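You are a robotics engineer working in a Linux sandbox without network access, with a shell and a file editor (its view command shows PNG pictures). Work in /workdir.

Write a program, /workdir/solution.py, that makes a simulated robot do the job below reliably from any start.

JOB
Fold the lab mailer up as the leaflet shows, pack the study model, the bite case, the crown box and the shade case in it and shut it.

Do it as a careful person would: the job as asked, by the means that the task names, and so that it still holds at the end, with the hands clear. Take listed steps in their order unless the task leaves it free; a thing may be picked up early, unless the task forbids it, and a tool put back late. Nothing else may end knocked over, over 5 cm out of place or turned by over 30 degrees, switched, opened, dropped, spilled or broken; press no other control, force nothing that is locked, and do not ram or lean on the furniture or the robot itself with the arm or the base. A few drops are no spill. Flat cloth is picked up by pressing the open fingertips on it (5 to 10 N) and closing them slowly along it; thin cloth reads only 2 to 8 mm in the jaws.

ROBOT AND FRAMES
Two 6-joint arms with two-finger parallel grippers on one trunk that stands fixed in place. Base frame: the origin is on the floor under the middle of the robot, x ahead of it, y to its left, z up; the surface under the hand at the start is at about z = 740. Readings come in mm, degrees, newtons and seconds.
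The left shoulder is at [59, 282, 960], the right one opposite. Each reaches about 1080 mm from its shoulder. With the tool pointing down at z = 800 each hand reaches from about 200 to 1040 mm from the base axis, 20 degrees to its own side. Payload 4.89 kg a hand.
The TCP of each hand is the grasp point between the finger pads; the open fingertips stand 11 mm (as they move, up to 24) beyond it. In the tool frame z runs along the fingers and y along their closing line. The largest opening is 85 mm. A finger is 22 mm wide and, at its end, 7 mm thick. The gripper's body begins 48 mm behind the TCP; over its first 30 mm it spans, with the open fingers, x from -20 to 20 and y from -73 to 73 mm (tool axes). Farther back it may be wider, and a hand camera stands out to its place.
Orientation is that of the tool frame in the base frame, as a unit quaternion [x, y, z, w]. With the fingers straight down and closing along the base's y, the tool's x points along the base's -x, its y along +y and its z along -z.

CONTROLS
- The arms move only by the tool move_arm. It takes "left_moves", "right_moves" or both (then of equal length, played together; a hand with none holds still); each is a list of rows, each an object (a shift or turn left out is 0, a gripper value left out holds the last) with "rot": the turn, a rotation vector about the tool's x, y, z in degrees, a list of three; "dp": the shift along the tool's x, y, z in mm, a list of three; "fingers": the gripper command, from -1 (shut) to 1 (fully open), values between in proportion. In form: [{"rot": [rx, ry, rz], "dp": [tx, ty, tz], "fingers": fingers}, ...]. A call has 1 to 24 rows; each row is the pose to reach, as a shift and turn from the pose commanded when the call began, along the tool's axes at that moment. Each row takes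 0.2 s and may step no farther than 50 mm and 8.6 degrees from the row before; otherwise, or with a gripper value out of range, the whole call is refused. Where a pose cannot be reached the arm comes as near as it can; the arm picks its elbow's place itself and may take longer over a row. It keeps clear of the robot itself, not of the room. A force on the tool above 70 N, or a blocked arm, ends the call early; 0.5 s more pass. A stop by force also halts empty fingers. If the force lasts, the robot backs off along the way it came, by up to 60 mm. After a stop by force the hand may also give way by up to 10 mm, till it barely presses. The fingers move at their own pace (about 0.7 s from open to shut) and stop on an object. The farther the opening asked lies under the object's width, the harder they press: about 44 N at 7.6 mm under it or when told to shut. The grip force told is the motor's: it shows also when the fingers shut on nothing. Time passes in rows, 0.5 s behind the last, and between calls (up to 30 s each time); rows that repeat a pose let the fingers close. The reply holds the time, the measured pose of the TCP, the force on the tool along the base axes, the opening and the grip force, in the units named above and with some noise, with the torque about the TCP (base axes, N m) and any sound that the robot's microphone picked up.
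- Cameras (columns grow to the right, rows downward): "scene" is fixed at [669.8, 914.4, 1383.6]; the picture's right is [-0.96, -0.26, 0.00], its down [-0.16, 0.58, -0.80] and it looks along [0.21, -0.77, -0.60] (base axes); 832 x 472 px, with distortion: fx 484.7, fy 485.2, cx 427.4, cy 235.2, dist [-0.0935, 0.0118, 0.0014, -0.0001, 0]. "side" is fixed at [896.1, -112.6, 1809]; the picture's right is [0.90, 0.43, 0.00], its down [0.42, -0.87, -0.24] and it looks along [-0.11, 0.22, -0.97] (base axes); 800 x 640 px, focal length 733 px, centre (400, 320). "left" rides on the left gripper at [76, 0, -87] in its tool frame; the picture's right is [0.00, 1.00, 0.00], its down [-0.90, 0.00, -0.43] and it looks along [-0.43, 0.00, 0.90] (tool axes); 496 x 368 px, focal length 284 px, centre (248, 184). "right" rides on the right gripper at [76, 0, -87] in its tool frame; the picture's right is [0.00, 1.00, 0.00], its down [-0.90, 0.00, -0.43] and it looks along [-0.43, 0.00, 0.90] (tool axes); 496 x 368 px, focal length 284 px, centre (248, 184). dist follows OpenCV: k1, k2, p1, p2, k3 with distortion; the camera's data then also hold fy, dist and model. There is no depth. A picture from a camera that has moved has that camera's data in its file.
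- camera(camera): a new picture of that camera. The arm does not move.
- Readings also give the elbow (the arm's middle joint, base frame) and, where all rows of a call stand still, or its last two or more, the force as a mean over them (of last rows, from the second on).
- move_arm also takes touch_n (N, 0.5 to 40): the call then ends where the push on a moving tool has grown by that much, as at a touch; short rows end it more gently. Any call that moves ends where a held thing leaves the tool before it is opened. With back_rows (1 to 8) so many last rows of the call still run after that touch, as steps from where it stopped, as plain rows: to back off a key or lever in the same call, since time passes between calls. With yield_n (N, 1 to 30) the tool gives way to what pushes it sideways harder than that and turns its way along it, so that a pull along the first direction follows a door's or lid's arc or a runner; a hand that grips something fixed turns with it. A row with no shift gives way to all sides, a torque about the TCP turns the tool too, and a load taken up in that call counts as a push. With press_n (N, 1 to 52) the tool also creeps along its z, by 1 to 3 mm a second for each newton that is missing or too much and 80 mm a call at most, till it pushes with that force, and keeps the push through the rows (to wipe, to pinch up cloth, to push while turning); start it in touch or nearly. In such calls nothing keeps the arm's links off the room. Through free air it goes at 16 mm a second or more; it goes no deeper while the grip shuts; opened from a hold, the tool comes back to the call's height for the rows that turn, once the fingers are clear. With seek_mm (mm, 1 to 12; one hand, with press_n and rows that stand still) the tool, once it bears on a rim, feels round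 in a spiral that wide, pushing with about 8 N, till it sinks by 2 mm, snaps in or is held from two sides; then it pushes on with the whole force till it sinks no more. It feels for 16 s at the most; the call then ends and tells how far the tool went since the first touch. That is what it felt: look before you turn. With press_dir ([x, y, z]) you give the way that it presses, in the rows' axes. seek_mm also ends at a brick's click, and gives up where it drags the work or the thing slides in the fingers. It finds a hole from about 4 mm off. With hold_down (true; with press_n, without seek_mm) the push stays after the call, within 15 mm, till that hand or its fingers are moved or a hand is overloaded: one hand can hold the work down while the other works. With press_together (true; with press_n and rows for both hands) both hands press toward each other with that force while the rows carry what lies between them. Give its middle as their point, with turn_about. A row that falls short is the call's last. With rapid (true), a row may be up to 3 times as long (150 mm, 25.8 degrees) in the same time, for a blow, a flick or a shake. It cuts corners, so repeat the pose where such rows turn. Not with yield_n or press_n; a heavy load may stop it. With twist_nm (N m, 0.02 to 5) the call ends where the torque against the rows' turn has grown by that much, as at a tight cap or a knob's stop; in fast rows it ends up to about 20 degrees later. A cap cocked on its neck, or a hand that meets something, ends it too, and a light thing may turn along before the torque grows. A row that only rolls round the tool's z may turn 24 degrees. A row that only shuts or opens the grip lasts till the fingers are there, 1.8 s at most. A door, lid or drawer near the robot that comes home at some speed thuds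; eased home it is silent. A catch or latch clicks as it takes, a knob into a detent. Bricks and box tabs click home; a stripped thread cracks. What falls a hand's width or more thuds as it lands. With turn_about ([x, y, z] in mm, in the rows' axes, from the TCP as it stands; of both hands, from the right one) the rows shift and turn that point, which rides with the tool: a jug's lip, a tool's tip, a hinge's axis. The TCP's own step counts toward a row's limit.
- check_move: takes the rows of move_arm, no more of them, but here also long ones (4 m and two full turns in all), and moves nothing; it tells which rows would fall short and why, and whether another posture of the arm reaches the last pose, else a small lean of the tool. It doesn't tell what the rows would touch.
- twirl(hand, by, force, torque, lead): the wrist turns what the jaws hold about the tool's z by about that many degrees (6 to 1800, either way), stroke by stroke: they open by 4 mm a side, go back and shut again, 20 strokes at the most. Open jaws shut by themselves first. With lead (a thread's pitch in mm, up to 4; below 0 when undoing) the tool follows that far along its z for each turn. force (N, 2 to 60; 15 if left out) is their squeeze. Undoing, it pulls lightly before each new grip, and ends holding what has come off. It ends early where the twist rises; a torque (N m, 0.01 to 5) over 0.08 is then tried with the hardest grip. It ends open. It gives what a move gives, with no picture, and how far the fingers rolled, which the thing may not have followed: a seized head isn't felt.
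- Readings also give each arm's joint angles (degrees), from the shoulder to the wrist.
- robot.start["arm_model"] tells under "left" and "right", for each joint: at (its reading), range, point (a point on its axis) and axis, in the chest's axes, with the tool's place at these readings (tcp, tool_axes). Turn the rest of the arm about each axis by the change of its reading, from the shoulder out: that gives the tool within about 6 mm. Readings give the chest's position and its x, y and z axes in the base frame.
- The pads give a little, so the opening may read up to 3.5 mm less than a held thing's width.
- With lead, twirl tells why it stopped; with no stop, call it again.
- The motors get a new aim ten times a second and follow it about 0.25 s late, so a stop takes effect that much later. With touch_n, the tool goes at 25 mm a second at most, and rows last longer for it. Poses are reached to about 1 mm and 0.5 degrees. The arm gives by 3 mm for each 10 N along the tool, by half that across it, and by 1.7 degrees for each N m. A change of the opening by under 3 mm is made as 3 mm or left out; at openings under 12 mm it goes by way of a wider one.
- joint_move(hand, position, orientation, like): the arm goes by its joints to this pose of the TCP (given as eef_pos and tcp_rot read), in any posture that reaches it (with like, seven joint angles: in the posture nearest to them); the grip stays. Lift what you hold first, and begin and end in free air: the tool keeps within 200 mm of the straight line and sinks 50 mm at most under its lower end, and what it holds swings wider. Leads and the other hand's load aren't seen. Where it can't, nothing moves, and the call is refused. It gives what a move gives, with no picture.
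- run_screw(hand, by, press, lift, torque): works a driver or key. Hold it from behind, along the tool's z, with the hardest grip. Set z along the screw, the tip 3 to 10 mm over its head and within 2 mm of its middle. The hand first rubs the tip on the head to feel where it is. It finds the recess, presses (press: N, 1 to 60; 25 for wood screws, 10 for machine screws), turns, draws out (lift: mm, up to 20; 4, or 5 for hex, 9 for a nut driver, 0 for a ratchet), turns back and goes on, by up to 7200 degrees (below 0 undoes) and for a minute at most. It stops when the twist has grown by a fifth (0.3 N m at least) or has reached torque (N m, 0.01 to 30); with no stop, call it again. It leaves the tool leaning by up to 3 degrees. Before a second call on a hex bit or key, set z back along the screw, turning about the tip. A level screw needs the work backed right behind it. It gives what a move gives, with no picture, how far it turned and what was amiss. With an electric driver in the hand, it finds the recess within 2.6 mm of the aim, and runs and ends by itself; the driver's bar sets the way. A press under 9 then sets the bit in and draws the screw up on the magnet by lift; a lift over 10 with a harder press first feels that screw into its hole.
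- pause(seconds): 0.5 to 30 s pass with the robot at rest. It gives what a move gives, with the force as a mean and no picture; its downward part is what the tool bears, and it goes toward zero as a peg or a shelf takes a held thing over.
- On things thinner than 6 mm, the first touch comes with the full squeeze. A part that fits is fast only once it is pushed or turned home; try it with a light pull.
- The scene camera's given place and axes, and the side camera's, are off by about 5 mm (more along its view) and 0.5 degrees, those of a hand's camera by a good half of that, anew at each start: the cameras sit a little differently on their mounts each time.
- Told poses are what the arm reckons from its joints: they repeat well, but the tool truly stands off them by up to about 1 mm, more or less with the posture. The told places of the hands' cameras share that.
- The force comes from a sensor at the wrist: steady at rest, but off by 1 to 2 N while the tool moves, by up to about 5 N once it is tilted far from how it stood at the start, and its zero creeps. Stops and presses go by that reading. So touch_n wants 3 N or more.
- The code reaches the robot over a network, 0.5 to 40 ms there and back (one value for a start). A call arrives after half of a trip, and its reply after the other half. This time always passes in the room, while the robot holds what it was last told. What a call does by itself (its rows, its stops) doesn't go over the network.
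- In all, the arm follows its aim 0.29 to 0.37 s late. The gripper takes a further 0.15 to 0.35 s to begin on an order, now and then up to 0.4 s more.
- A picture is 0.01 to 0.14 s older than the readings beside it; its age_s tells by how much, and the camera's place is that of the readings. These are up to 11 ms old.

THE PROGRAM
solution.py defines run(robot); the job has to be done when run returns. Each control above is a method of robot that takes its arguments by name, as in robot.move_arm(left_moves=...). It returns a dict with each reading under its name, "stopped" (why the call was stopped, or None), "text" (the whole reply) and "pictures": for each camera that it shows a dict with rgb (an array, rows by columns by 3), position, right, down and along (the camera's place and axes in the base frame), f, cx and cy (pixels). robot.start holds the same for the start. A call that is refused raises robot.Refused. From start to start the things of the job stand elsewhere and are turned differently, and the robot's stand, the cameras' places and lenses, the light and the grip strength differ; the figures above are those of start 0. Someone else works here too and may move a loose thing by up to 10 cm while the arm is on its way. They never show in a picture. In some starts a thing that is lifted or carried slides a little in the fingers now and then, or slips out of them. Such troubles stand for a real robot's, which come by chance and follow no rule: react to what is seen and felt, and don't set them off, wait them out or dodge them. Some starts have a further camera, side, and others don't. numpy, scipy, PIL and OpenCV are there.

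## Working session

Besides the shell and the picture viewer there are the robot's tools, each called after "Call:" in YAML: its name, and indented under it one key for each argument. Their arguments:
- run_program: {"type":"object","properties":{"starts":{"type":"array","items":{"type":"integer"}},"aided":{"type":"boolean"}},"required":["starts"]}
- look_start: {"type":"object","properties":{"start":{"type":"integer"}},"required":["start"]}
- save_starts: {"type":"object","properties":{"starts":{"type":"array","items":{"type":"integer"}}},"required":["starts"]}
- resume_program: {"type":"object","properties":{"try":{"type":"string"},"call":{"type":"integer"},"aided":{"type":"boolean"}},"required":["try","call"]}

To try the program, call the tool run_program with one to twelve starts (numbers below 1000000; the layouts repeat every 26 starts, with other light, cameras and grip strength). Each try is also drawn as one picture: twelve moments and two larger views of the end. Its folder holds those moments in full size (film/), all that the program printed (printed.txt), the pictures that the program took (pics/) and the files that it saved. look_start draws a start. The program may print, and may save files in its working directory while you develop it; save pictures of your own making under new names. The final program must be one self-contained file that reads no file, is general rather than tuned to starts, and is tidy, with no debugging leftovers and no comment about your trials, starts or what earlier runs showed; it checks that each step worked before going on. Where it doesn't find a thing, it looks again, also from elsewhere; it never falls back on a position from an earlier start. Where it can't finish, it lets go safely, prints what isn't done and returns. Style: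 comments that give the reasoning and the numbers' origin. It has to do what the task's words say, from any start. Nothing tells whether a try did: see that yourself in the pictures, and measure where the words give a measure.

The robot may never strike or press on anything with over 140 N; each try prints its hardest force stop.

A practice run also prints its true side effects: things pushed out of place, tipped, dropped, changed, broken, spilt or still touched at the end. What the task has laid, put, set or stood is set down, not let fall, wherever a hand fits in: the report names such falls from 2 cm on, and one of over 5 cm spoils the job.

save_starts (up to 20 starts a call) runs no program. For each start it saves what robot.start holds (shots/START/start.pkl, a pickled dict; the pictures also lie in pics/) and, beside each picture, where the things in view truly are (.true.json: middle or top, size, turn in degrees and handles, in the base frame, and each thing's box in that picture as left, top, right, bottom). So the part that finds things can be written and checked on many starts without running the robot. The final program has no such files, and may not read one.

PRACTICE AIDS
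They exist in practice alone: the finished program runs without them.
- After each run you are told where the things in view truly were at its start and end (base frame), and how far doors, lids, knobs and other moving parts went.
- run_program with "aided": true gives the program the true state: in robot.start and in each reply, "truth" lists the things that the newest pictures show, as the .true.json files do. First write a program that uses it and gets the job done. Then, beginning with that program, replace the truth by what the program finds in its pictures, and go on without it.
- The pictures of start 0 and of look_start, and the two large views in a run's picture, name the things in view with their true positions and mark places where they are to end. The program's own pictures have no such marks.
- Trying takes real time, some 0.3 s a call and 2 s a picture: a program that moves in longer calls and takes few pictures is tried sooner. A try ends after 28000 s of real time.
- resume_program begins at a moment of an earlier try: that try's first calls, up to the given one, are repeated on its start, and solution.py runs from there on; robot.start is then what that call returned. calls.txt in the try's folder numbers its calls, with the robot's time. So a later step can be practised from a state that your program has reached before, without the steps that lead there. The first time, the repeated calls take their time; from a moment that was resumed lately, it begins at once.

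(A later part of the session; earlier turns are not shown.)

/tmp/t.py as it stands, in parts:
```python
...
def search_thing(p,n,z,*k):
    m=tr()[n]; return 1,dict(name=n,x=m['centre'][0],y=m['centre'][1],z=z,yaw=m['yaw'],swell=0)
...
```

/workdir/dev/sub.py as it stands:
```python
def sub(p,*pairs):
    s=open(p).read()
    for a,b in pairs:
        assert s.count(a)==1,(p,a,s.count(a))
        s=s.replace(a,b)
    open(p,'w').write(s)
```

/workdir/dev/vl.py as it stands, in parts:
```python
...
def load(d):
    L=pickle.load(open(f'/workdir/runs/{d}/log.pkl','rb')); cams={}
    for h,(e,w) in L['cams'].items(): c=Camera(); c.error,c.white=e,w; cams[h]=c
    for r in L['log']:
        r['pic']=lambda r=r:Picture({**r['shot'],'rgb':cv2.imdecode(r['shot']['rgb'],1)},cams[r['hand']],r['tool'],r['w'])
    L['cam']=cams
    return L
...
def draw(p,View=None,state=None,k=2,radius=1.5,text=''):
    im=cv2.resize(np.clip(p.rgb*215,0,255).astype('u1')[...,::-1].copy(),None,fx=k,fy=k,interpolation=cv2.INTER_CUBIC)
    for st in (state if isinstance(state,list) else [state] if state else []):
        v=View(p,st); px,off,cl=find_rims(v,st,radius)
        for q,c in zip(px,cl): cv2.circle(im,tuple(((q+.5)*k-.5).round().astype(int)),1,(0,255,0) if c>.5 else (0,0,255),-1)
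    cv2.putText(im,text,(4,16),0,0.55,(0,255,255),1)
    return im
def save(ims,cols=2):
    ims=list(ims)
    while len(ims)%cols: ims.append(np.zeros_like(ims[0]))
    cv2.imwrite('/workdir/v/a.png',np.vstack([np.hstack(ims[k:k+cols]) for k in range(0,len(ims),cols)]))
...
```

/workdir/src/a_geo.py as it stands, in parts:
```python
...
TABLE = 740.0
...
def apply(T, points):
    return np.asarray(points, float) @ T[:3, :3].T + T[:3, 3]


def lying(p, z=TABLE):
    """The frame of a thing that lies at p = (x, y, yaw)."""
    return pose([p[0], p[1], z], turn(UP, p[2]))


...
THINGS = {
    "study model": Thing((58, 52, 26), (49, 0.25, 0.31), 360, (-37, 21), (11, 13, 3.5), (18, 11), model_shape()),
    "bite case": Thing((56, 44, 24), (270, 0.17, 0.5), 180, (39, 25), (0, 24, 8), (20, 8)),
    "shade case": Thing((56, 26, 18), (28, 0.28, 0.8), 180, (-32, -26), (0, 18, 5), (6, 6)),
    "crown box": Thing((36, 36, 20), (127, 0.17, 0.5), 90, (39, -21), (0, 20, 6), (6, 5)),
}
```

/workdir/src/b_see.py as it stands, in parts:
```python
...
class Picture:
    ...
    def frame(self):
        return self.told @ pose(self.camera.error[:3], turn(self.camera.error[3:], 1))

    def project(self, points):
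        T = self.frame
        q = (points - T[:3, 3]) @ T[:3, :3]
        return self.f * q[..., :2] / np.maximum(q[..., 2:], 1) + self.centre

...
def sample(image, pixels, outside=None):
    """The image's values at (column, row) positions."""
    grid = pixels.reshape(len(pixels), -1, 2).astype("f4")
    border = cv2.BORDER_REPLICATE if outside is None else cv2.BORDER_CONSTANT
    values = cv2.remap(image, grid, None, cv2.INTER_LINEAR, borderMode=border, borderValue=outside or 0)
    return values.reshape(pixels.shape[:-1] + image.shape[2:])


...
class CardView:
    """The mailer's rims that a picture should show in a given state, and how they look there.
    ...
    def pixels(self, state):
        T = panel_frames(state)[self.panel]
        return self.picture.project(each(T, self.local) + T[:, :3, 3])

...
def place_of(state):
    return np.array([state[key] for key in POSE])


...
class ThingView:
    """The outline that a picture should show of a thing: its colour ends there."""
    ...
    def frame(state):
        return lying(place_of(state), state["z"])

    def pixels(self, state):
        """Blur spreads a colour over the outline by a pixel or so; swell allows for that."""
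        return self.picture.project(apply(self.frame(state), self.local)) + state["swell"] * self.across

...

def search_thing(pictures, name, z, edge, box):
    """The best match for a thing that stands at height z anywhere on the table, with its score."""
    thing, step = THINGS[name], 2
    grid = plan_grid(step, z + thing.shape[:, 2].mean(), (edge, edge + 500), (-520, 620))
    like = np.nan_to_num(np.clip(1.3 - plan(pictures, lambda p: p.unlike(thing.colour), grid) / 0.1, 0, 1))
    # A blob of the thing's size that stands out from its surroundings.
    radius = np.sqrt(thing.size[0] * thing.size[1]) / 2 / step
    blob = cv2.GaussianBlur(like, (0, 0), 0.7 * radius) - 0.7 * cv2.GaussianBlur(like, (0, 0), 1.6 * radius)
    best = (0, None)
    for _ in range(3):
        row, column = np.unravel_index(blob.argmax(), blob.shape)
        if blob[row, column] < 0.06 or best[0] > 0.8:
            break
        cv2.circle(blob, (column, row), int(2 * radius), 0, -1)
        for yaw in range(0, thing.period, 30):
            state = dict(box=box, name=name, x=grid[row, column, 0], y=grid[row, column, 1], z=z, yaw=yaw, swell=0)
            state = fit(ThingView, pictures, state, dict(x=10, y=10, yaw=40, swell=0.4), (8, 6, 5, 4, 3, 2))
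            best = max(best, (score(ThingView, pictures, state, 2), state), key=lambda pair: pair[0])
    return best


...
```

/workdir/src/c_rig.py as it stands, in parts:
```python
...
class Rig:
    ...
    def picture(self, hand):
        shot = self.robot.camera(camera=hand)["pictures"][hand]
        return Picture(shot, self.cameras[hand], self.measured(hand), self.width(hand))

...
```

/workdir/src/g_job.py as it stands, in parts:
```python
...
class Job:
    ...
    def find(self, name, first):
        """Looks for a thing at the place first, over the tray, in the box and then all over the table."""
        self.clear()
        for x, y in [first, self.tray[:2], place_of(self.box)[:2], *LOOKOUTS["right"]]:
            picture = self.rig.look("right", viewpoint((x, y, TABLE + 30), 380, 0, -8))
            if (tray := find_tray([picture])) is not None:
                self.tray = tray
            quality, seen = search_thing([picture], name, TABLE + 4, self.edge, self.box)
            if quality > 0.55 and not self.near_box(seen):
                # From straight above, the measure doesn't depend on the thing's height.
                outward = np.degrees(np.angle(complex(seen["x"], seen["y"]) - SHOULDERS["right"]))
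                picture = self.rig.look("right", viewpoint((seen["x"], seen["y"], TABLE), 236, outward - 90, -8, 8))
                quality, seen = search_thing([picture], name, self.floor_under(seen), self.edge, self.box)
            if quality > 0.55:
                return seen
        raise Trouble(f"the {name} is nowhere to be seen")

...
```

View /workdir/v/a.png

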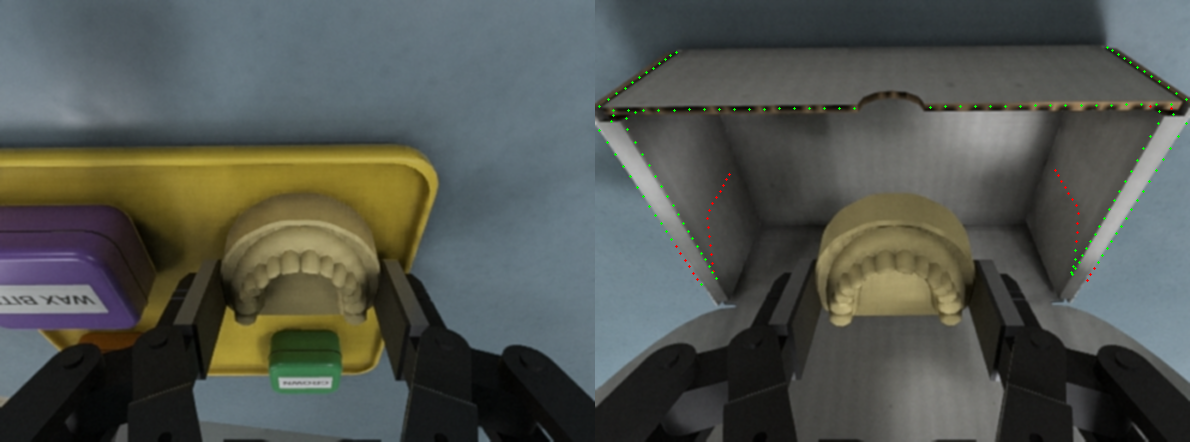

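```bash
cd /workdir && cat > /tmp/a.py <<'E'
exec(open('/workdir/dev/vl.py').read())
import os
from multiprocessing import Pool
def one(d):
    d=os.path.basename(d); L=load(d); lg=L['log']; out=[]
    for i,r in enumerate(lg):
        if r['tag']!='carry_thing': continue
        name=r['name']; g=lg[i-1]['pic'](); p=r['pic']()
        f=[q for q in lg[:i] if q['tag']=='find'][-1]
        q,seen=search_thing([f['pic']()],name,746,L['edge'],r['box'])
        shape=THINGS[name].shape
        top = apply(ThingView.frame(seen), shape[shape[:, 2] > 10] * (0.7, 0.7, 1))
        x, y, w, h = cv2.boundingRect(g.project(top).astype("f4"))
        a,b=[np.tanh(8*(q.raw/(cv2.GaussianBlur(q.raw,(0,0),3)+5)-1)) for q in (g,p)]
        m = cv2.matchTemplate(b[y - 30:y + h + 30, x - 6:x + w + 6], a[y:y + h, x:x + w], cv2.TM_CCOEFF_NORMED)
        k=m.max(1); far=np.r_[k[:18],k[43:]].max()
        out.append(f"{name[:2]} {m.max():.2f}/{far:.2f} {k.argmax()-30:+d}")
    qs=[f"{search_thing([r['pic']()],r['name'],745,L['edge'],r['box'])[0]:.2f}"[1:] for r in lg if r['tag']=='find']
    return d[-3:]+' '+'|'.join(out[:4])+'  '+' '.join(qs[:16])
with Pool(4) as P: print('\n'.join(P.map(one,sorted(glob.glob('/workdir/runs/04[37]_start*')))))
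ims=[]
for d,n in (('047_start121',359),('047_start121',315),('047_start125',401),('047_start125',403)):
    L=load(d); r=[r for r in L['log'] if r['n']==n][0]; p=r['pic'](); q,s=search_thing([p],r['name'],744,L['edge'],r['box']); ims.append(draw(p,ThingView,s,k=1.3,text=f'{q:.2f}'))
save(ims)
E
nproc; OMP_NUM_THREADS=1 python /tmp/a.py
```

```text
2
109   .92 .92
110 st 0.79/0.12 +0|bi 0.96/0.43 +0|sh 0.97/0.33 +0|cr 0.97/0.51 +0  .92 .92 .92 .92 .92 .92 .88 .85 .90 .90 .64 .92 .92 .78
111 st 0.88/0.16 +0|bi 0.95/0.31 +0|sh 0.90/0.32 +0|cr 0.86/0.34 +0  .92 .92 .92 .92 .92 .89 .92 .92 .74 .92 .92 .92
112 st 0.62/0.15 +0|bi 0.91/0.39 +0|sh 0.84/0.36 +0|cr 0.82/0.32 +0  .92 .92 .00 .92 .92 .92 .92 .92 .86 .92 .92 .92 .92 .92 .90
113 st 0.69/0.19 +0|bi 0.86/0.29 -8|sh 0.99/0.37 +0|cr 0.99/0.36 +0  .92 .92 .92 .92 .92 .84 .92 .82 .92 .92 .92 .92 .92 .87
114 st 0.72/0.11 +0|bi 0.97/0.38 +0|sh 0.93/0.35 +0|cr 0.97/0.47 +0  .92 .91 .92 .92 .92 .84 .92 .92 .71 .92 .92 .82
115 st 0.63/0.19 +0|bi 0.98/0.35 +0|sh 0.92/0.40 +0|cr 0.93/0.33 +0  .92 .92 .92 .92 .92 .92 .92 .92 .92 .92 .84 .92 .92 .92
116 st 0.66/0.09 +0|bi 0.99/0.23 +0|sh 0.93/0.34 +0|cr 0.98/0.46 +0  .92 .92 .92 .92 .92 .90 .92 .92 .82 .92 .92 .92
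117 st 0.77/0.16 -2|bi 0.93/0.32 -6|sh 0.93/0.27 +0|cr 0.92/0.33 +0  .92 .92 .92 .92 .92 .92 .92 .92 .56 .92 .92 .92
118 st 0.83/0.11 +0|bi 0.99/0.27 +0|sh 0.97/0.34 +0|cr 0.98/0.56 +0  .92 .92 .90 .92 .92 .92 .92 .92 .87 .77 .92 .92 .92
119 st 0.91/0.16 +0|bi 0.99/0.39 +0|sh 0.96/0.31 +0|cr 0.98/0.29 +0  .90 .92 .92 .91 .92 .92 .91 .92 .81 .92 .92 .92
120 st 0.77/0.07 +0|bi 0.97/0.43 +0|sh 0.96/0.34 +0|cr 0.98/0.53 +0  .92 .92 .92 .92 .92 .92 .91 .82 .80 .92 .92 .92
121 st 0.66/0.12 +0|bi 0.98/0.32 +0|sh 0.95/0.26 +0|cr 0.86/0.55 -7  .92 .92 .92 .92 .92 .91 .92 .92 .52 .92 .92 .92 .92 .92 .49 .92
122 st 0.58/0.17 +0|bi 0.97/0.30 +0|sh 0.92/0.30 +0|cr 0.98/0.23 +0  .92 .92 .92 .92 .92 .90 .92 .92 .92 .92 .89 .92 .92 .92 .88
123 st 0.64/0.17 -3|bi 0.95/0.30 +0|sh 0.89/0.31 +0|cr 0.85/0.29 +0  .92 .92 .92 .92 .92 .82 .92 .91 .92 .92 .76 .92 .92 .92
124 st 0.80/0.13 +0|bi 0.99/0.25 +0|sh 0.98/0.39 +0|cr 0.99/0.52 +0  .92 .92 .92 .92 .92 .91 .92 .88 .53 .00 .77 .92 .92 .92
125 st 0.43/0.22 +0|st 0.36/0.21 +0|st 0.39/0.23 +0|st 0.46/0.22 +0  .92 .92 .00 .92 .92 .00 .92 .92 .00 .92 .92 .00 .92 .92 .00 .92
126 st 0.67/0.16 +0|bi 0.98/0.37 +0|sh 0.95/0.45 +0|cr 0.97/0.34 +0  .92 .92 .92 .92 .92 .90 .91 .92 .86 .92 .92 .00 .92 .92 .92
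127 st 0.62/0.15 +0|bi 0.92/0.34 +0|sh 0.91/0.38 +0|cr 0.93/0.45 +0  .92 .92 .00 .92 .92 .92 .92 .92 .90 .92 .92 .82 .92 .92 .92
128 st 0.77/0.12 +0|bi 0.98/0.45 +0|sh 0.95/0.29 +0|cr 0.98/0.55 +0  .92 .92 .92 .92 .92 .92 .92 .87 .67 .92 .92 .92
129 st 0.77/0.21 +0|bi 0.99/0.40 +0|sh 0.99/0.35 +0|cr 0.99/0.34 +0  .92 .92 .92 .92 .92 .90 .92 .92 .92 .92 .92 .91
130 st 0.64/0.16 +0|bi 0.95/0.34 +0|sh 0.93/0.31 +0|cr 0.96/0.48 +0  .92 .92 .78 .92 .92 .92 .92 .92 .92 .92 .85 .92 .92 .90
131 st 0.68/0.21 +0|bi 0.89/0.27 -6|sh 0.95/0.45 +0|cr 0.97/0.40 +0  .92 .92 .70 .92 .92 .92 .92 .92 .92 .92 .86 .92 .92 .92
132 st 0.88/0.19 +0|bi 0.99/0.35 +0|sh 0.94/0.31 +0|cr 0.97/0.32 +0  .92 .92 .92 .92 .92 .92 .92 .92 .75 .92 .92 .92
```

View /workdir/v/a.png

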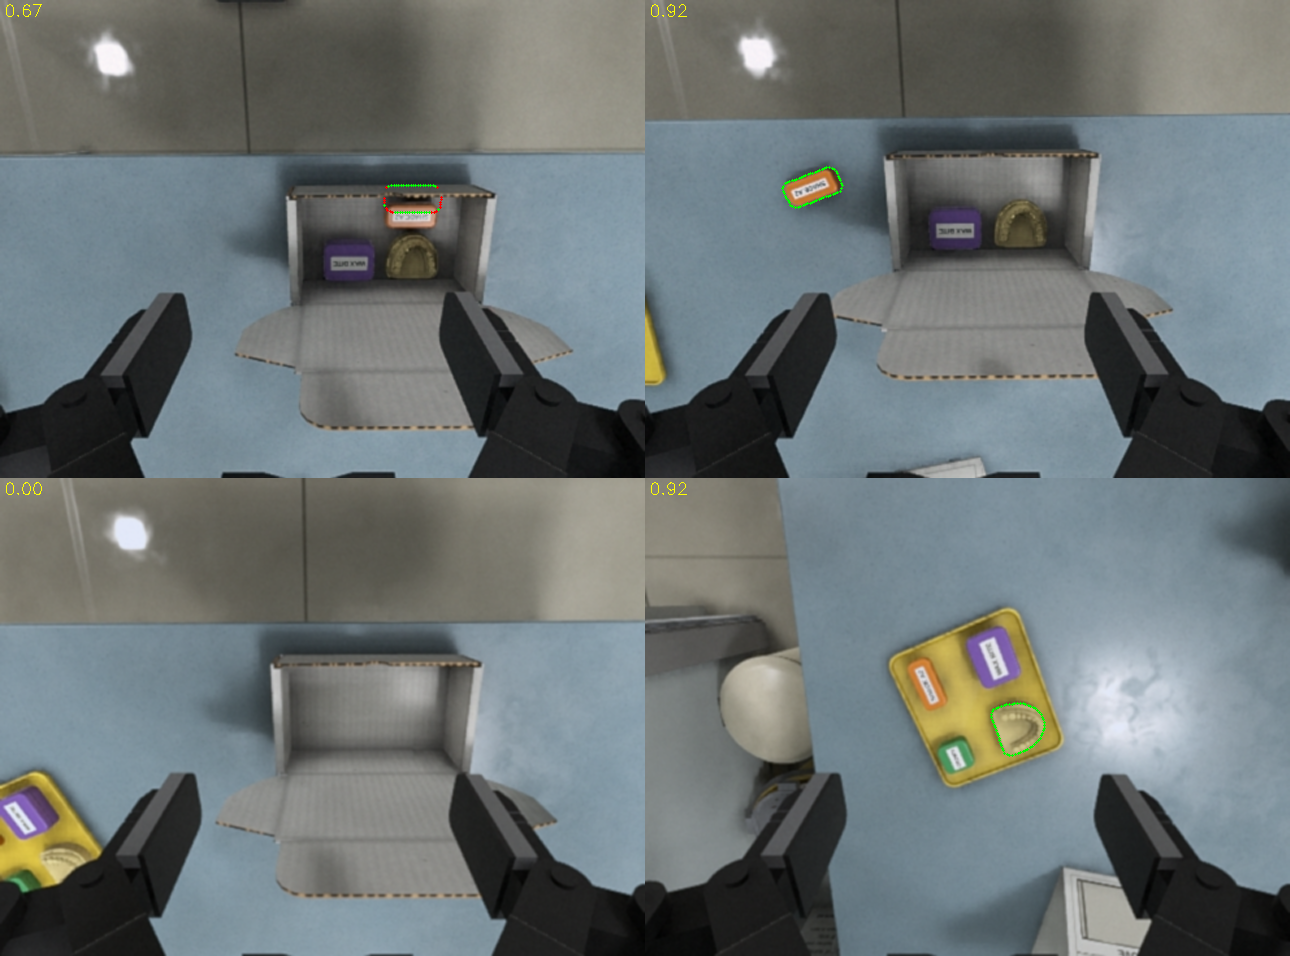

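```bash
cd /workdir && cat > /tmp/a.py <<'E'
exec(open('/workdir/dev/vl.py').read())
import os
S=[]
for d in sorted(glob.glob('/workdir/runs/04[237]_start*')):
    d=os.path.basename(d); L=load(d)
    for r in L['log']:
        if r['tag']=='find' and r['name']=='shade case': S.append((d[-3:],r['n'],r['pic'](),L['edge'],r['box']))
ims=[]
cols=[(28,.28,.8),(26,.2,.8),(24,.15,.8),(24,.2,.8)]
for d,n,p,e,box in S:
    out=[]
    for c in cols:
        THINGS['shade case'].colour=c
        q,s=search_thing([p],'shade case',744,e,box); out.append((q,place_of(s)[:2] if s else np.zeros(2)))
    if min(q for q,_ in out)<0.72 or np.ptp([o[1] for o in out],axis=0).max()>1.5:
        at=p.project(apply(lying(place_of(box)),[(-32+a,-26+b,21) for a in (-20,0,20) for b in (-10.5,10.5)]))
        rgb=sample(p.rgb,at); ch=rgb@np.exp(1j*np.radians([0,120,240]))/(rgb.max(1)+.04)
        print(d,n,' '.join(f"{q:.2f}{apply(np.linalg.inv(lying(place_of(box))),(*xy,0))[:2].round().astype(int)}" for q,xy in out),f"hue {np.degrees(np.angle(ch.mean())):.0f} sat {abs(ch.mean()):.2f}")
E
python /tmp/a.py
```

```text
102 288 0.42[-30 -43] 0.57[-31 -42] 0.46[-29 -42] 0.58[-33 -42] hue 20 sat 0.35
102 290 0.00[ 174 -711] 0.19[634 206] 0.28[585 223] 0.17[600 224] hue 180 sat 0.06
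102 292 0.43[-25 -32] 0.50[-30 -42] 0.39[-25 -35] 0.52[-30 -42] hue 20 sat 0.35
102 294 0.00[ 174 -711] 0.21[628 143] 0.31[583 103] 0.20[619 173] hue 66 sat 0.02
102 296 0.67[-32 -26] 0.79[-32 -26] 0.84[-31 -26] 0.87[-32 -26] hue 22 sat 0.42
106 345 0.76[-31 -25] 0.67[-31 -25] 0.81[-31 -25] 0.68[-31 -25] hue 23 sat 0.43
107 311 0.92[-30 -27] 0.78[-30 -27] 0.47[-35 -36] 0.83[-30 -27] hue 22 sat 0.44
108 313 0.77[-31 -28] 0.70[-31 -28] 0.67[-31 -29] 0.72[-31 -28] hue 23 sat 0.43
110 277 0.88[432   4] 0.85[432   4] 0.34[582 120] 0.82[432   4] hue 65 sat 0.04
110 279 0.85[431   4] 0.82[431   4] 0.36[581 101] 0.78[431   4] hue -168 sat 0.12
110 293 0.90[389  33] 0.88[389  33] 0.39[579  27] 0.86[389  33] hue -167 sat 0.07
110 318 0.67[-31 -28] 0.69[-26 -43] 0.53[-45 -47] 0.61[-27 -44] hue 23 sat 0.28
111 305 0.74[-32 -27] 0.72[-32 -27] 0.77[-32 -27] 0.78[-87 216] hue 22 sat 0.45
114 295 0.71[-32 -26] 0.74[-78 228] 0.85[-32 -26] 0.78[-32 -26] hue 22 sat 0.45
115 317 0.84[-30 -26] 0.81[-30 -26] 0.63[-31 -28] 0.85[-30 -26] hue 22 sat 0.42
116 305 0.82[-31 -25] 0.74[-82 211] 0.70[-31 -25] 0.76[-31 -25] hue 23 sat 0.42
117 306 0.56[-32 -26] 0.43[-26 -32] 0.45[-83 -47] 0.77[-72 242] hue 21 sat 0.37
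119 277 0.91[377 124] 0.91[377 124] 0.39[682 -17] 0.90[377 124] hue 179 sat 0.04
120 262 0.91[350  22] 0.89[350  22] 0.34[580  13] 0.86[350  22] hue 58 sat 0.04
121 293 0.51[-34  36] 0.79[100 209] 0.79[101 209] 0.79[100 209] hue 74 sat 0.02
121 359 0.67[-32 -45] 0.47[-54 -46] 0.50[-32 -42] 0.50[-35 -35] hue 21 sat 0.36
122 305 0.89[-32 -25] 0.82[-32 -26] 0.69[-32 -26] 0.84[-32 -26] hue 22 sat 0.45
123 319 0.76[-31 -24] 0.74[ -9 220] 0.61[-31 -25] 0.75[-21 220] hue 21 sat 0.40
124 290 0.43[-49  22] 0.74[-91 212] 0.69[-28 -27] 0.73[-28 -27] hue 22 sat 0.42
124 292 0.00[ 179 -662] 0.81[18 79] 0.23[596 189] 0.00[ 179 -662] hue 40 sat 0.03
124 294 0.77[-28 -27] 0.66[-27 -28] 0.59[-27 -29] 0.74[-84 215] hue 21 sat 0.42
126 305 0.86[-31 -25] 0.82[-31 -26] 0.56[-31 -28] 0.84[-31 -25] hue 22 sat 0.42
128 290 0.67[-31 -27] 0.78[-31 -27] 0.81[-31 -26] 0.87[-31 -27] hue 21 sat 0.36
132 304 0.75[-31 -27] 0.64[-31 -29] 0.47[-87 -44] 0.78[ 11 213] hue 22 sat 0.43
```

```bash
cd /workdir && python - <<'E'
import sys; sys.path.insert(0,'dev')
from sub import sub
sub('src/b_see.py',
('def search_thing(pictures, name, z, edge, box):','def search_thing(picture, name, z, edge, box):'),
('''    thing, step = THINGS[name], 2
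''','''    thing, pictures, step = THINGS[name], [picture], 2
    # The card's brown cut edges would pass for orange or plaster.
    rims = CardView(picture, box)
    for pixel in rims.pixels(box)[~rims.lit]:
        cv2.circle(picture.free, pixel.round().astype(int), 5, 0, -1)
'''))
sub('src/g_job.py',('search_thing([picture], name, TABLE + 4','search_thing(picture, name, TABLE + 4'),('search_thing([picture], name, self.floor','search_thing(picture, name, self.floor'))
E
sed -i 's/search_thing(\[p\]/search_thing(p/; s/^cols=.*/cols=[(28,.28,.8),(25,.28,.8),(25,.22,.8)]/' /tmp/a.py; python /tmp/a.py
```

```text
102 288 0.68[-31 -25] 0.75[-31 -25] 0.70[-31 -25] hue 20 sat 0.35
102 290 0.00[ 174 -711] 0.00[ 174 -711] 0.00[ 174 -711] hue 180 sat 0.06
102 292 0.63[-31 -25] 0.74[-31 -25] 0.72[-31 -25] hue 20 sat 0.35
102 294 0.00[ 174 -711] 0.00[ 174 -711] 0.00[ 174 -711] hue 66 sat 0.02
102 296 0.67[-32 -26] 0.83[-32 -26] 0.85[-32 -26] hue 22 sat 0.42
106 345 0.75[-31 -25] 0.83[-31 -24] 0.69[-31 -25] hue 23 sat 0.43
110 318 0.70[-31 -28] 0.74[-31 -28] 0.66[-31 -28] hue 23 sat 0.28
114 295 0.71[-32 -26] 0.82[-32 -26] 0.79[-32 -26] hue 22 sat 0.45
117 306 0.59[-32 -26] 0.73[-32 -25] 0.70[-32 -25] hue 21 sat 0.37
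121 293 0.51[-34  36] 0.51[-34  36] 0.45[-33  36] hue 74 sat 0.02
123 319 0.76[-31 -24] 0.82[-31 -23] 0.70[-32 -24] hue 21 sat 0.40
124 290 0.43[-49  22] 0.74[-28 -26] 0.73[-28 -26] hue 22 sat 0.42
124 292 0.00[ 179 -662] 0.00[ 179 -662] 0.00[ 179 -662] hue 40 sat 0.03
124 294 0.77[-28 -27] 0.83[-28 -26] 0.72[-28 -27] hue 21 sat 0.42
128 290 0.67[-31 -27] 0.83[-31 -27] 0.84[-31 -27] hue 21 sat 0.36
132 304 0.75[-31 -27] 0.82[-31 -27] 0.70[-31 -28] hue 22 sat 0.43
```

```bash
cd /workdir && grep -nE 'geom' dev/replica.py | cut -c1-260 | head -30
```

```text
31:    def geom(name,v,o=(0,0,0),extra=''):
34:        return f'<geom name="{name}" type="mesh" mesh="m{k}" {extra}/>'
38:        s=geom(n,[(x,y,z) for x,y in poly for z in(-TH,TH)],o,'density="165" friction="0.45" priority="1"')
47:        s=geom(h+' palm',prism([(18,-48),(-18,-48),(40,-80),(-40,-80),(38,-92),(-38,-92)],(-20,20)),extra=ct)
48:        s+=f'<geom name="{h} wrist" type="cylinder" size="0.038 0.09" pos="0 0 -0.18" {ct}/><geom name="{h} housing" type="box" size="0.011 0.019 0.02" pos="-0.045 0 -0.094" {ct}/>'
49:        s+=f'<geom name="{h} camera" type="box" size="0.014 0.014 0.014" pos="0.081 0 -0.097" euler="0 -25 0" {ct}/><geom name="{h} stalk" type="capsule" size="0.005" fromto="0.035 0 -0.12 0.07 0 -0.103" {ct}/>'
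54:            s+=f'<body pos="{f(o1)}" gravcomp="1">{J("a")}'+geom(n+'link',m(bar((13.2,-77.5),(7.4,-20.3),6,(-17,17))),o1,ct)+f'<body pos="{f(o2-o1)}" gravcomp="1">{J("b")}'
55:            s+=geom(n+'pad',m(prism([(0,24),(4.4,24),(5,-13),(0,-13)],(-11,11))),o2,ct)+geom(n+'backing',m(prism([(4,23.5),(10,17.5),(12,15.5),(12.5,-17),(4,-17)],(-7.5,7.5))),o2,ct)
56:            s+=geom(n+'knuckle',m(bar((7.4,-20.3),(25,-26),6,(-10,10))),o2,ct)+'</body></body>'
57:            s+=f'<body pos="{f(o3)}" gravcomp="1">{J("c")}'+geom(n+'driver',m(bar((30.6,-83.5),(55.5,-63.8),6,(-8,8))),o3,ct)+f'<body pos="{f(o4-o3)}" gravcomp="1">{J("d")}'+geom(n+'coupler',m(bar((55.5,-63.8),(25,-26),6,(-11,11))),o4,ct)+'</body></body>'
65:        its+=f'<body name="{n}" pos="{f(c)}" euler="0 0 {yaw}"><freejoint/><geom name="{n}" type="box" size="{f(np.array(sz)/2)}" mass="0.03"/></body>'
67:    return f'''<mujoco><option timestep="0.001" integrator="implicitfast" cone="elliptic" impratio="20" noslip_iterations="4"/><default><geom solref="0.003 1" solimp="0.95 0.99 0.001"/></default>
68:<worldbody><geom name="table" type="box" size="0.4 0.7 0.015" pos="{edge/1000+0.4} 0.25 0.725"/><geom name="TRAY ZONE" type="box" size="0.2 0.15 0.017" pos="{edge/1000+0.23} {-0.14 if not items else -5} 0.757"/>{b}{its}{hands}</worldbody><asset>{"".join(mes
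86:        s.gh=np.array([{'left':0,'right':1}.get(m.body(m.body_rootid[b]).name,-1) for b in m.geom_bodyid]); s.gn=[m.geom(i).name for i in range(m.ngeom)]
119:            c=s.d.contact[i]; a,b=s.gh[c.geom1],s.gh[c.geom2]
124:            g=(c.geom1,c.geom2) if a>=0 else (c.geom2,c.geom1); k=s.gn[g[0]]+' > '+s.gn[g[1]]; s.log[k]=max(s.log[k],f[0])
```

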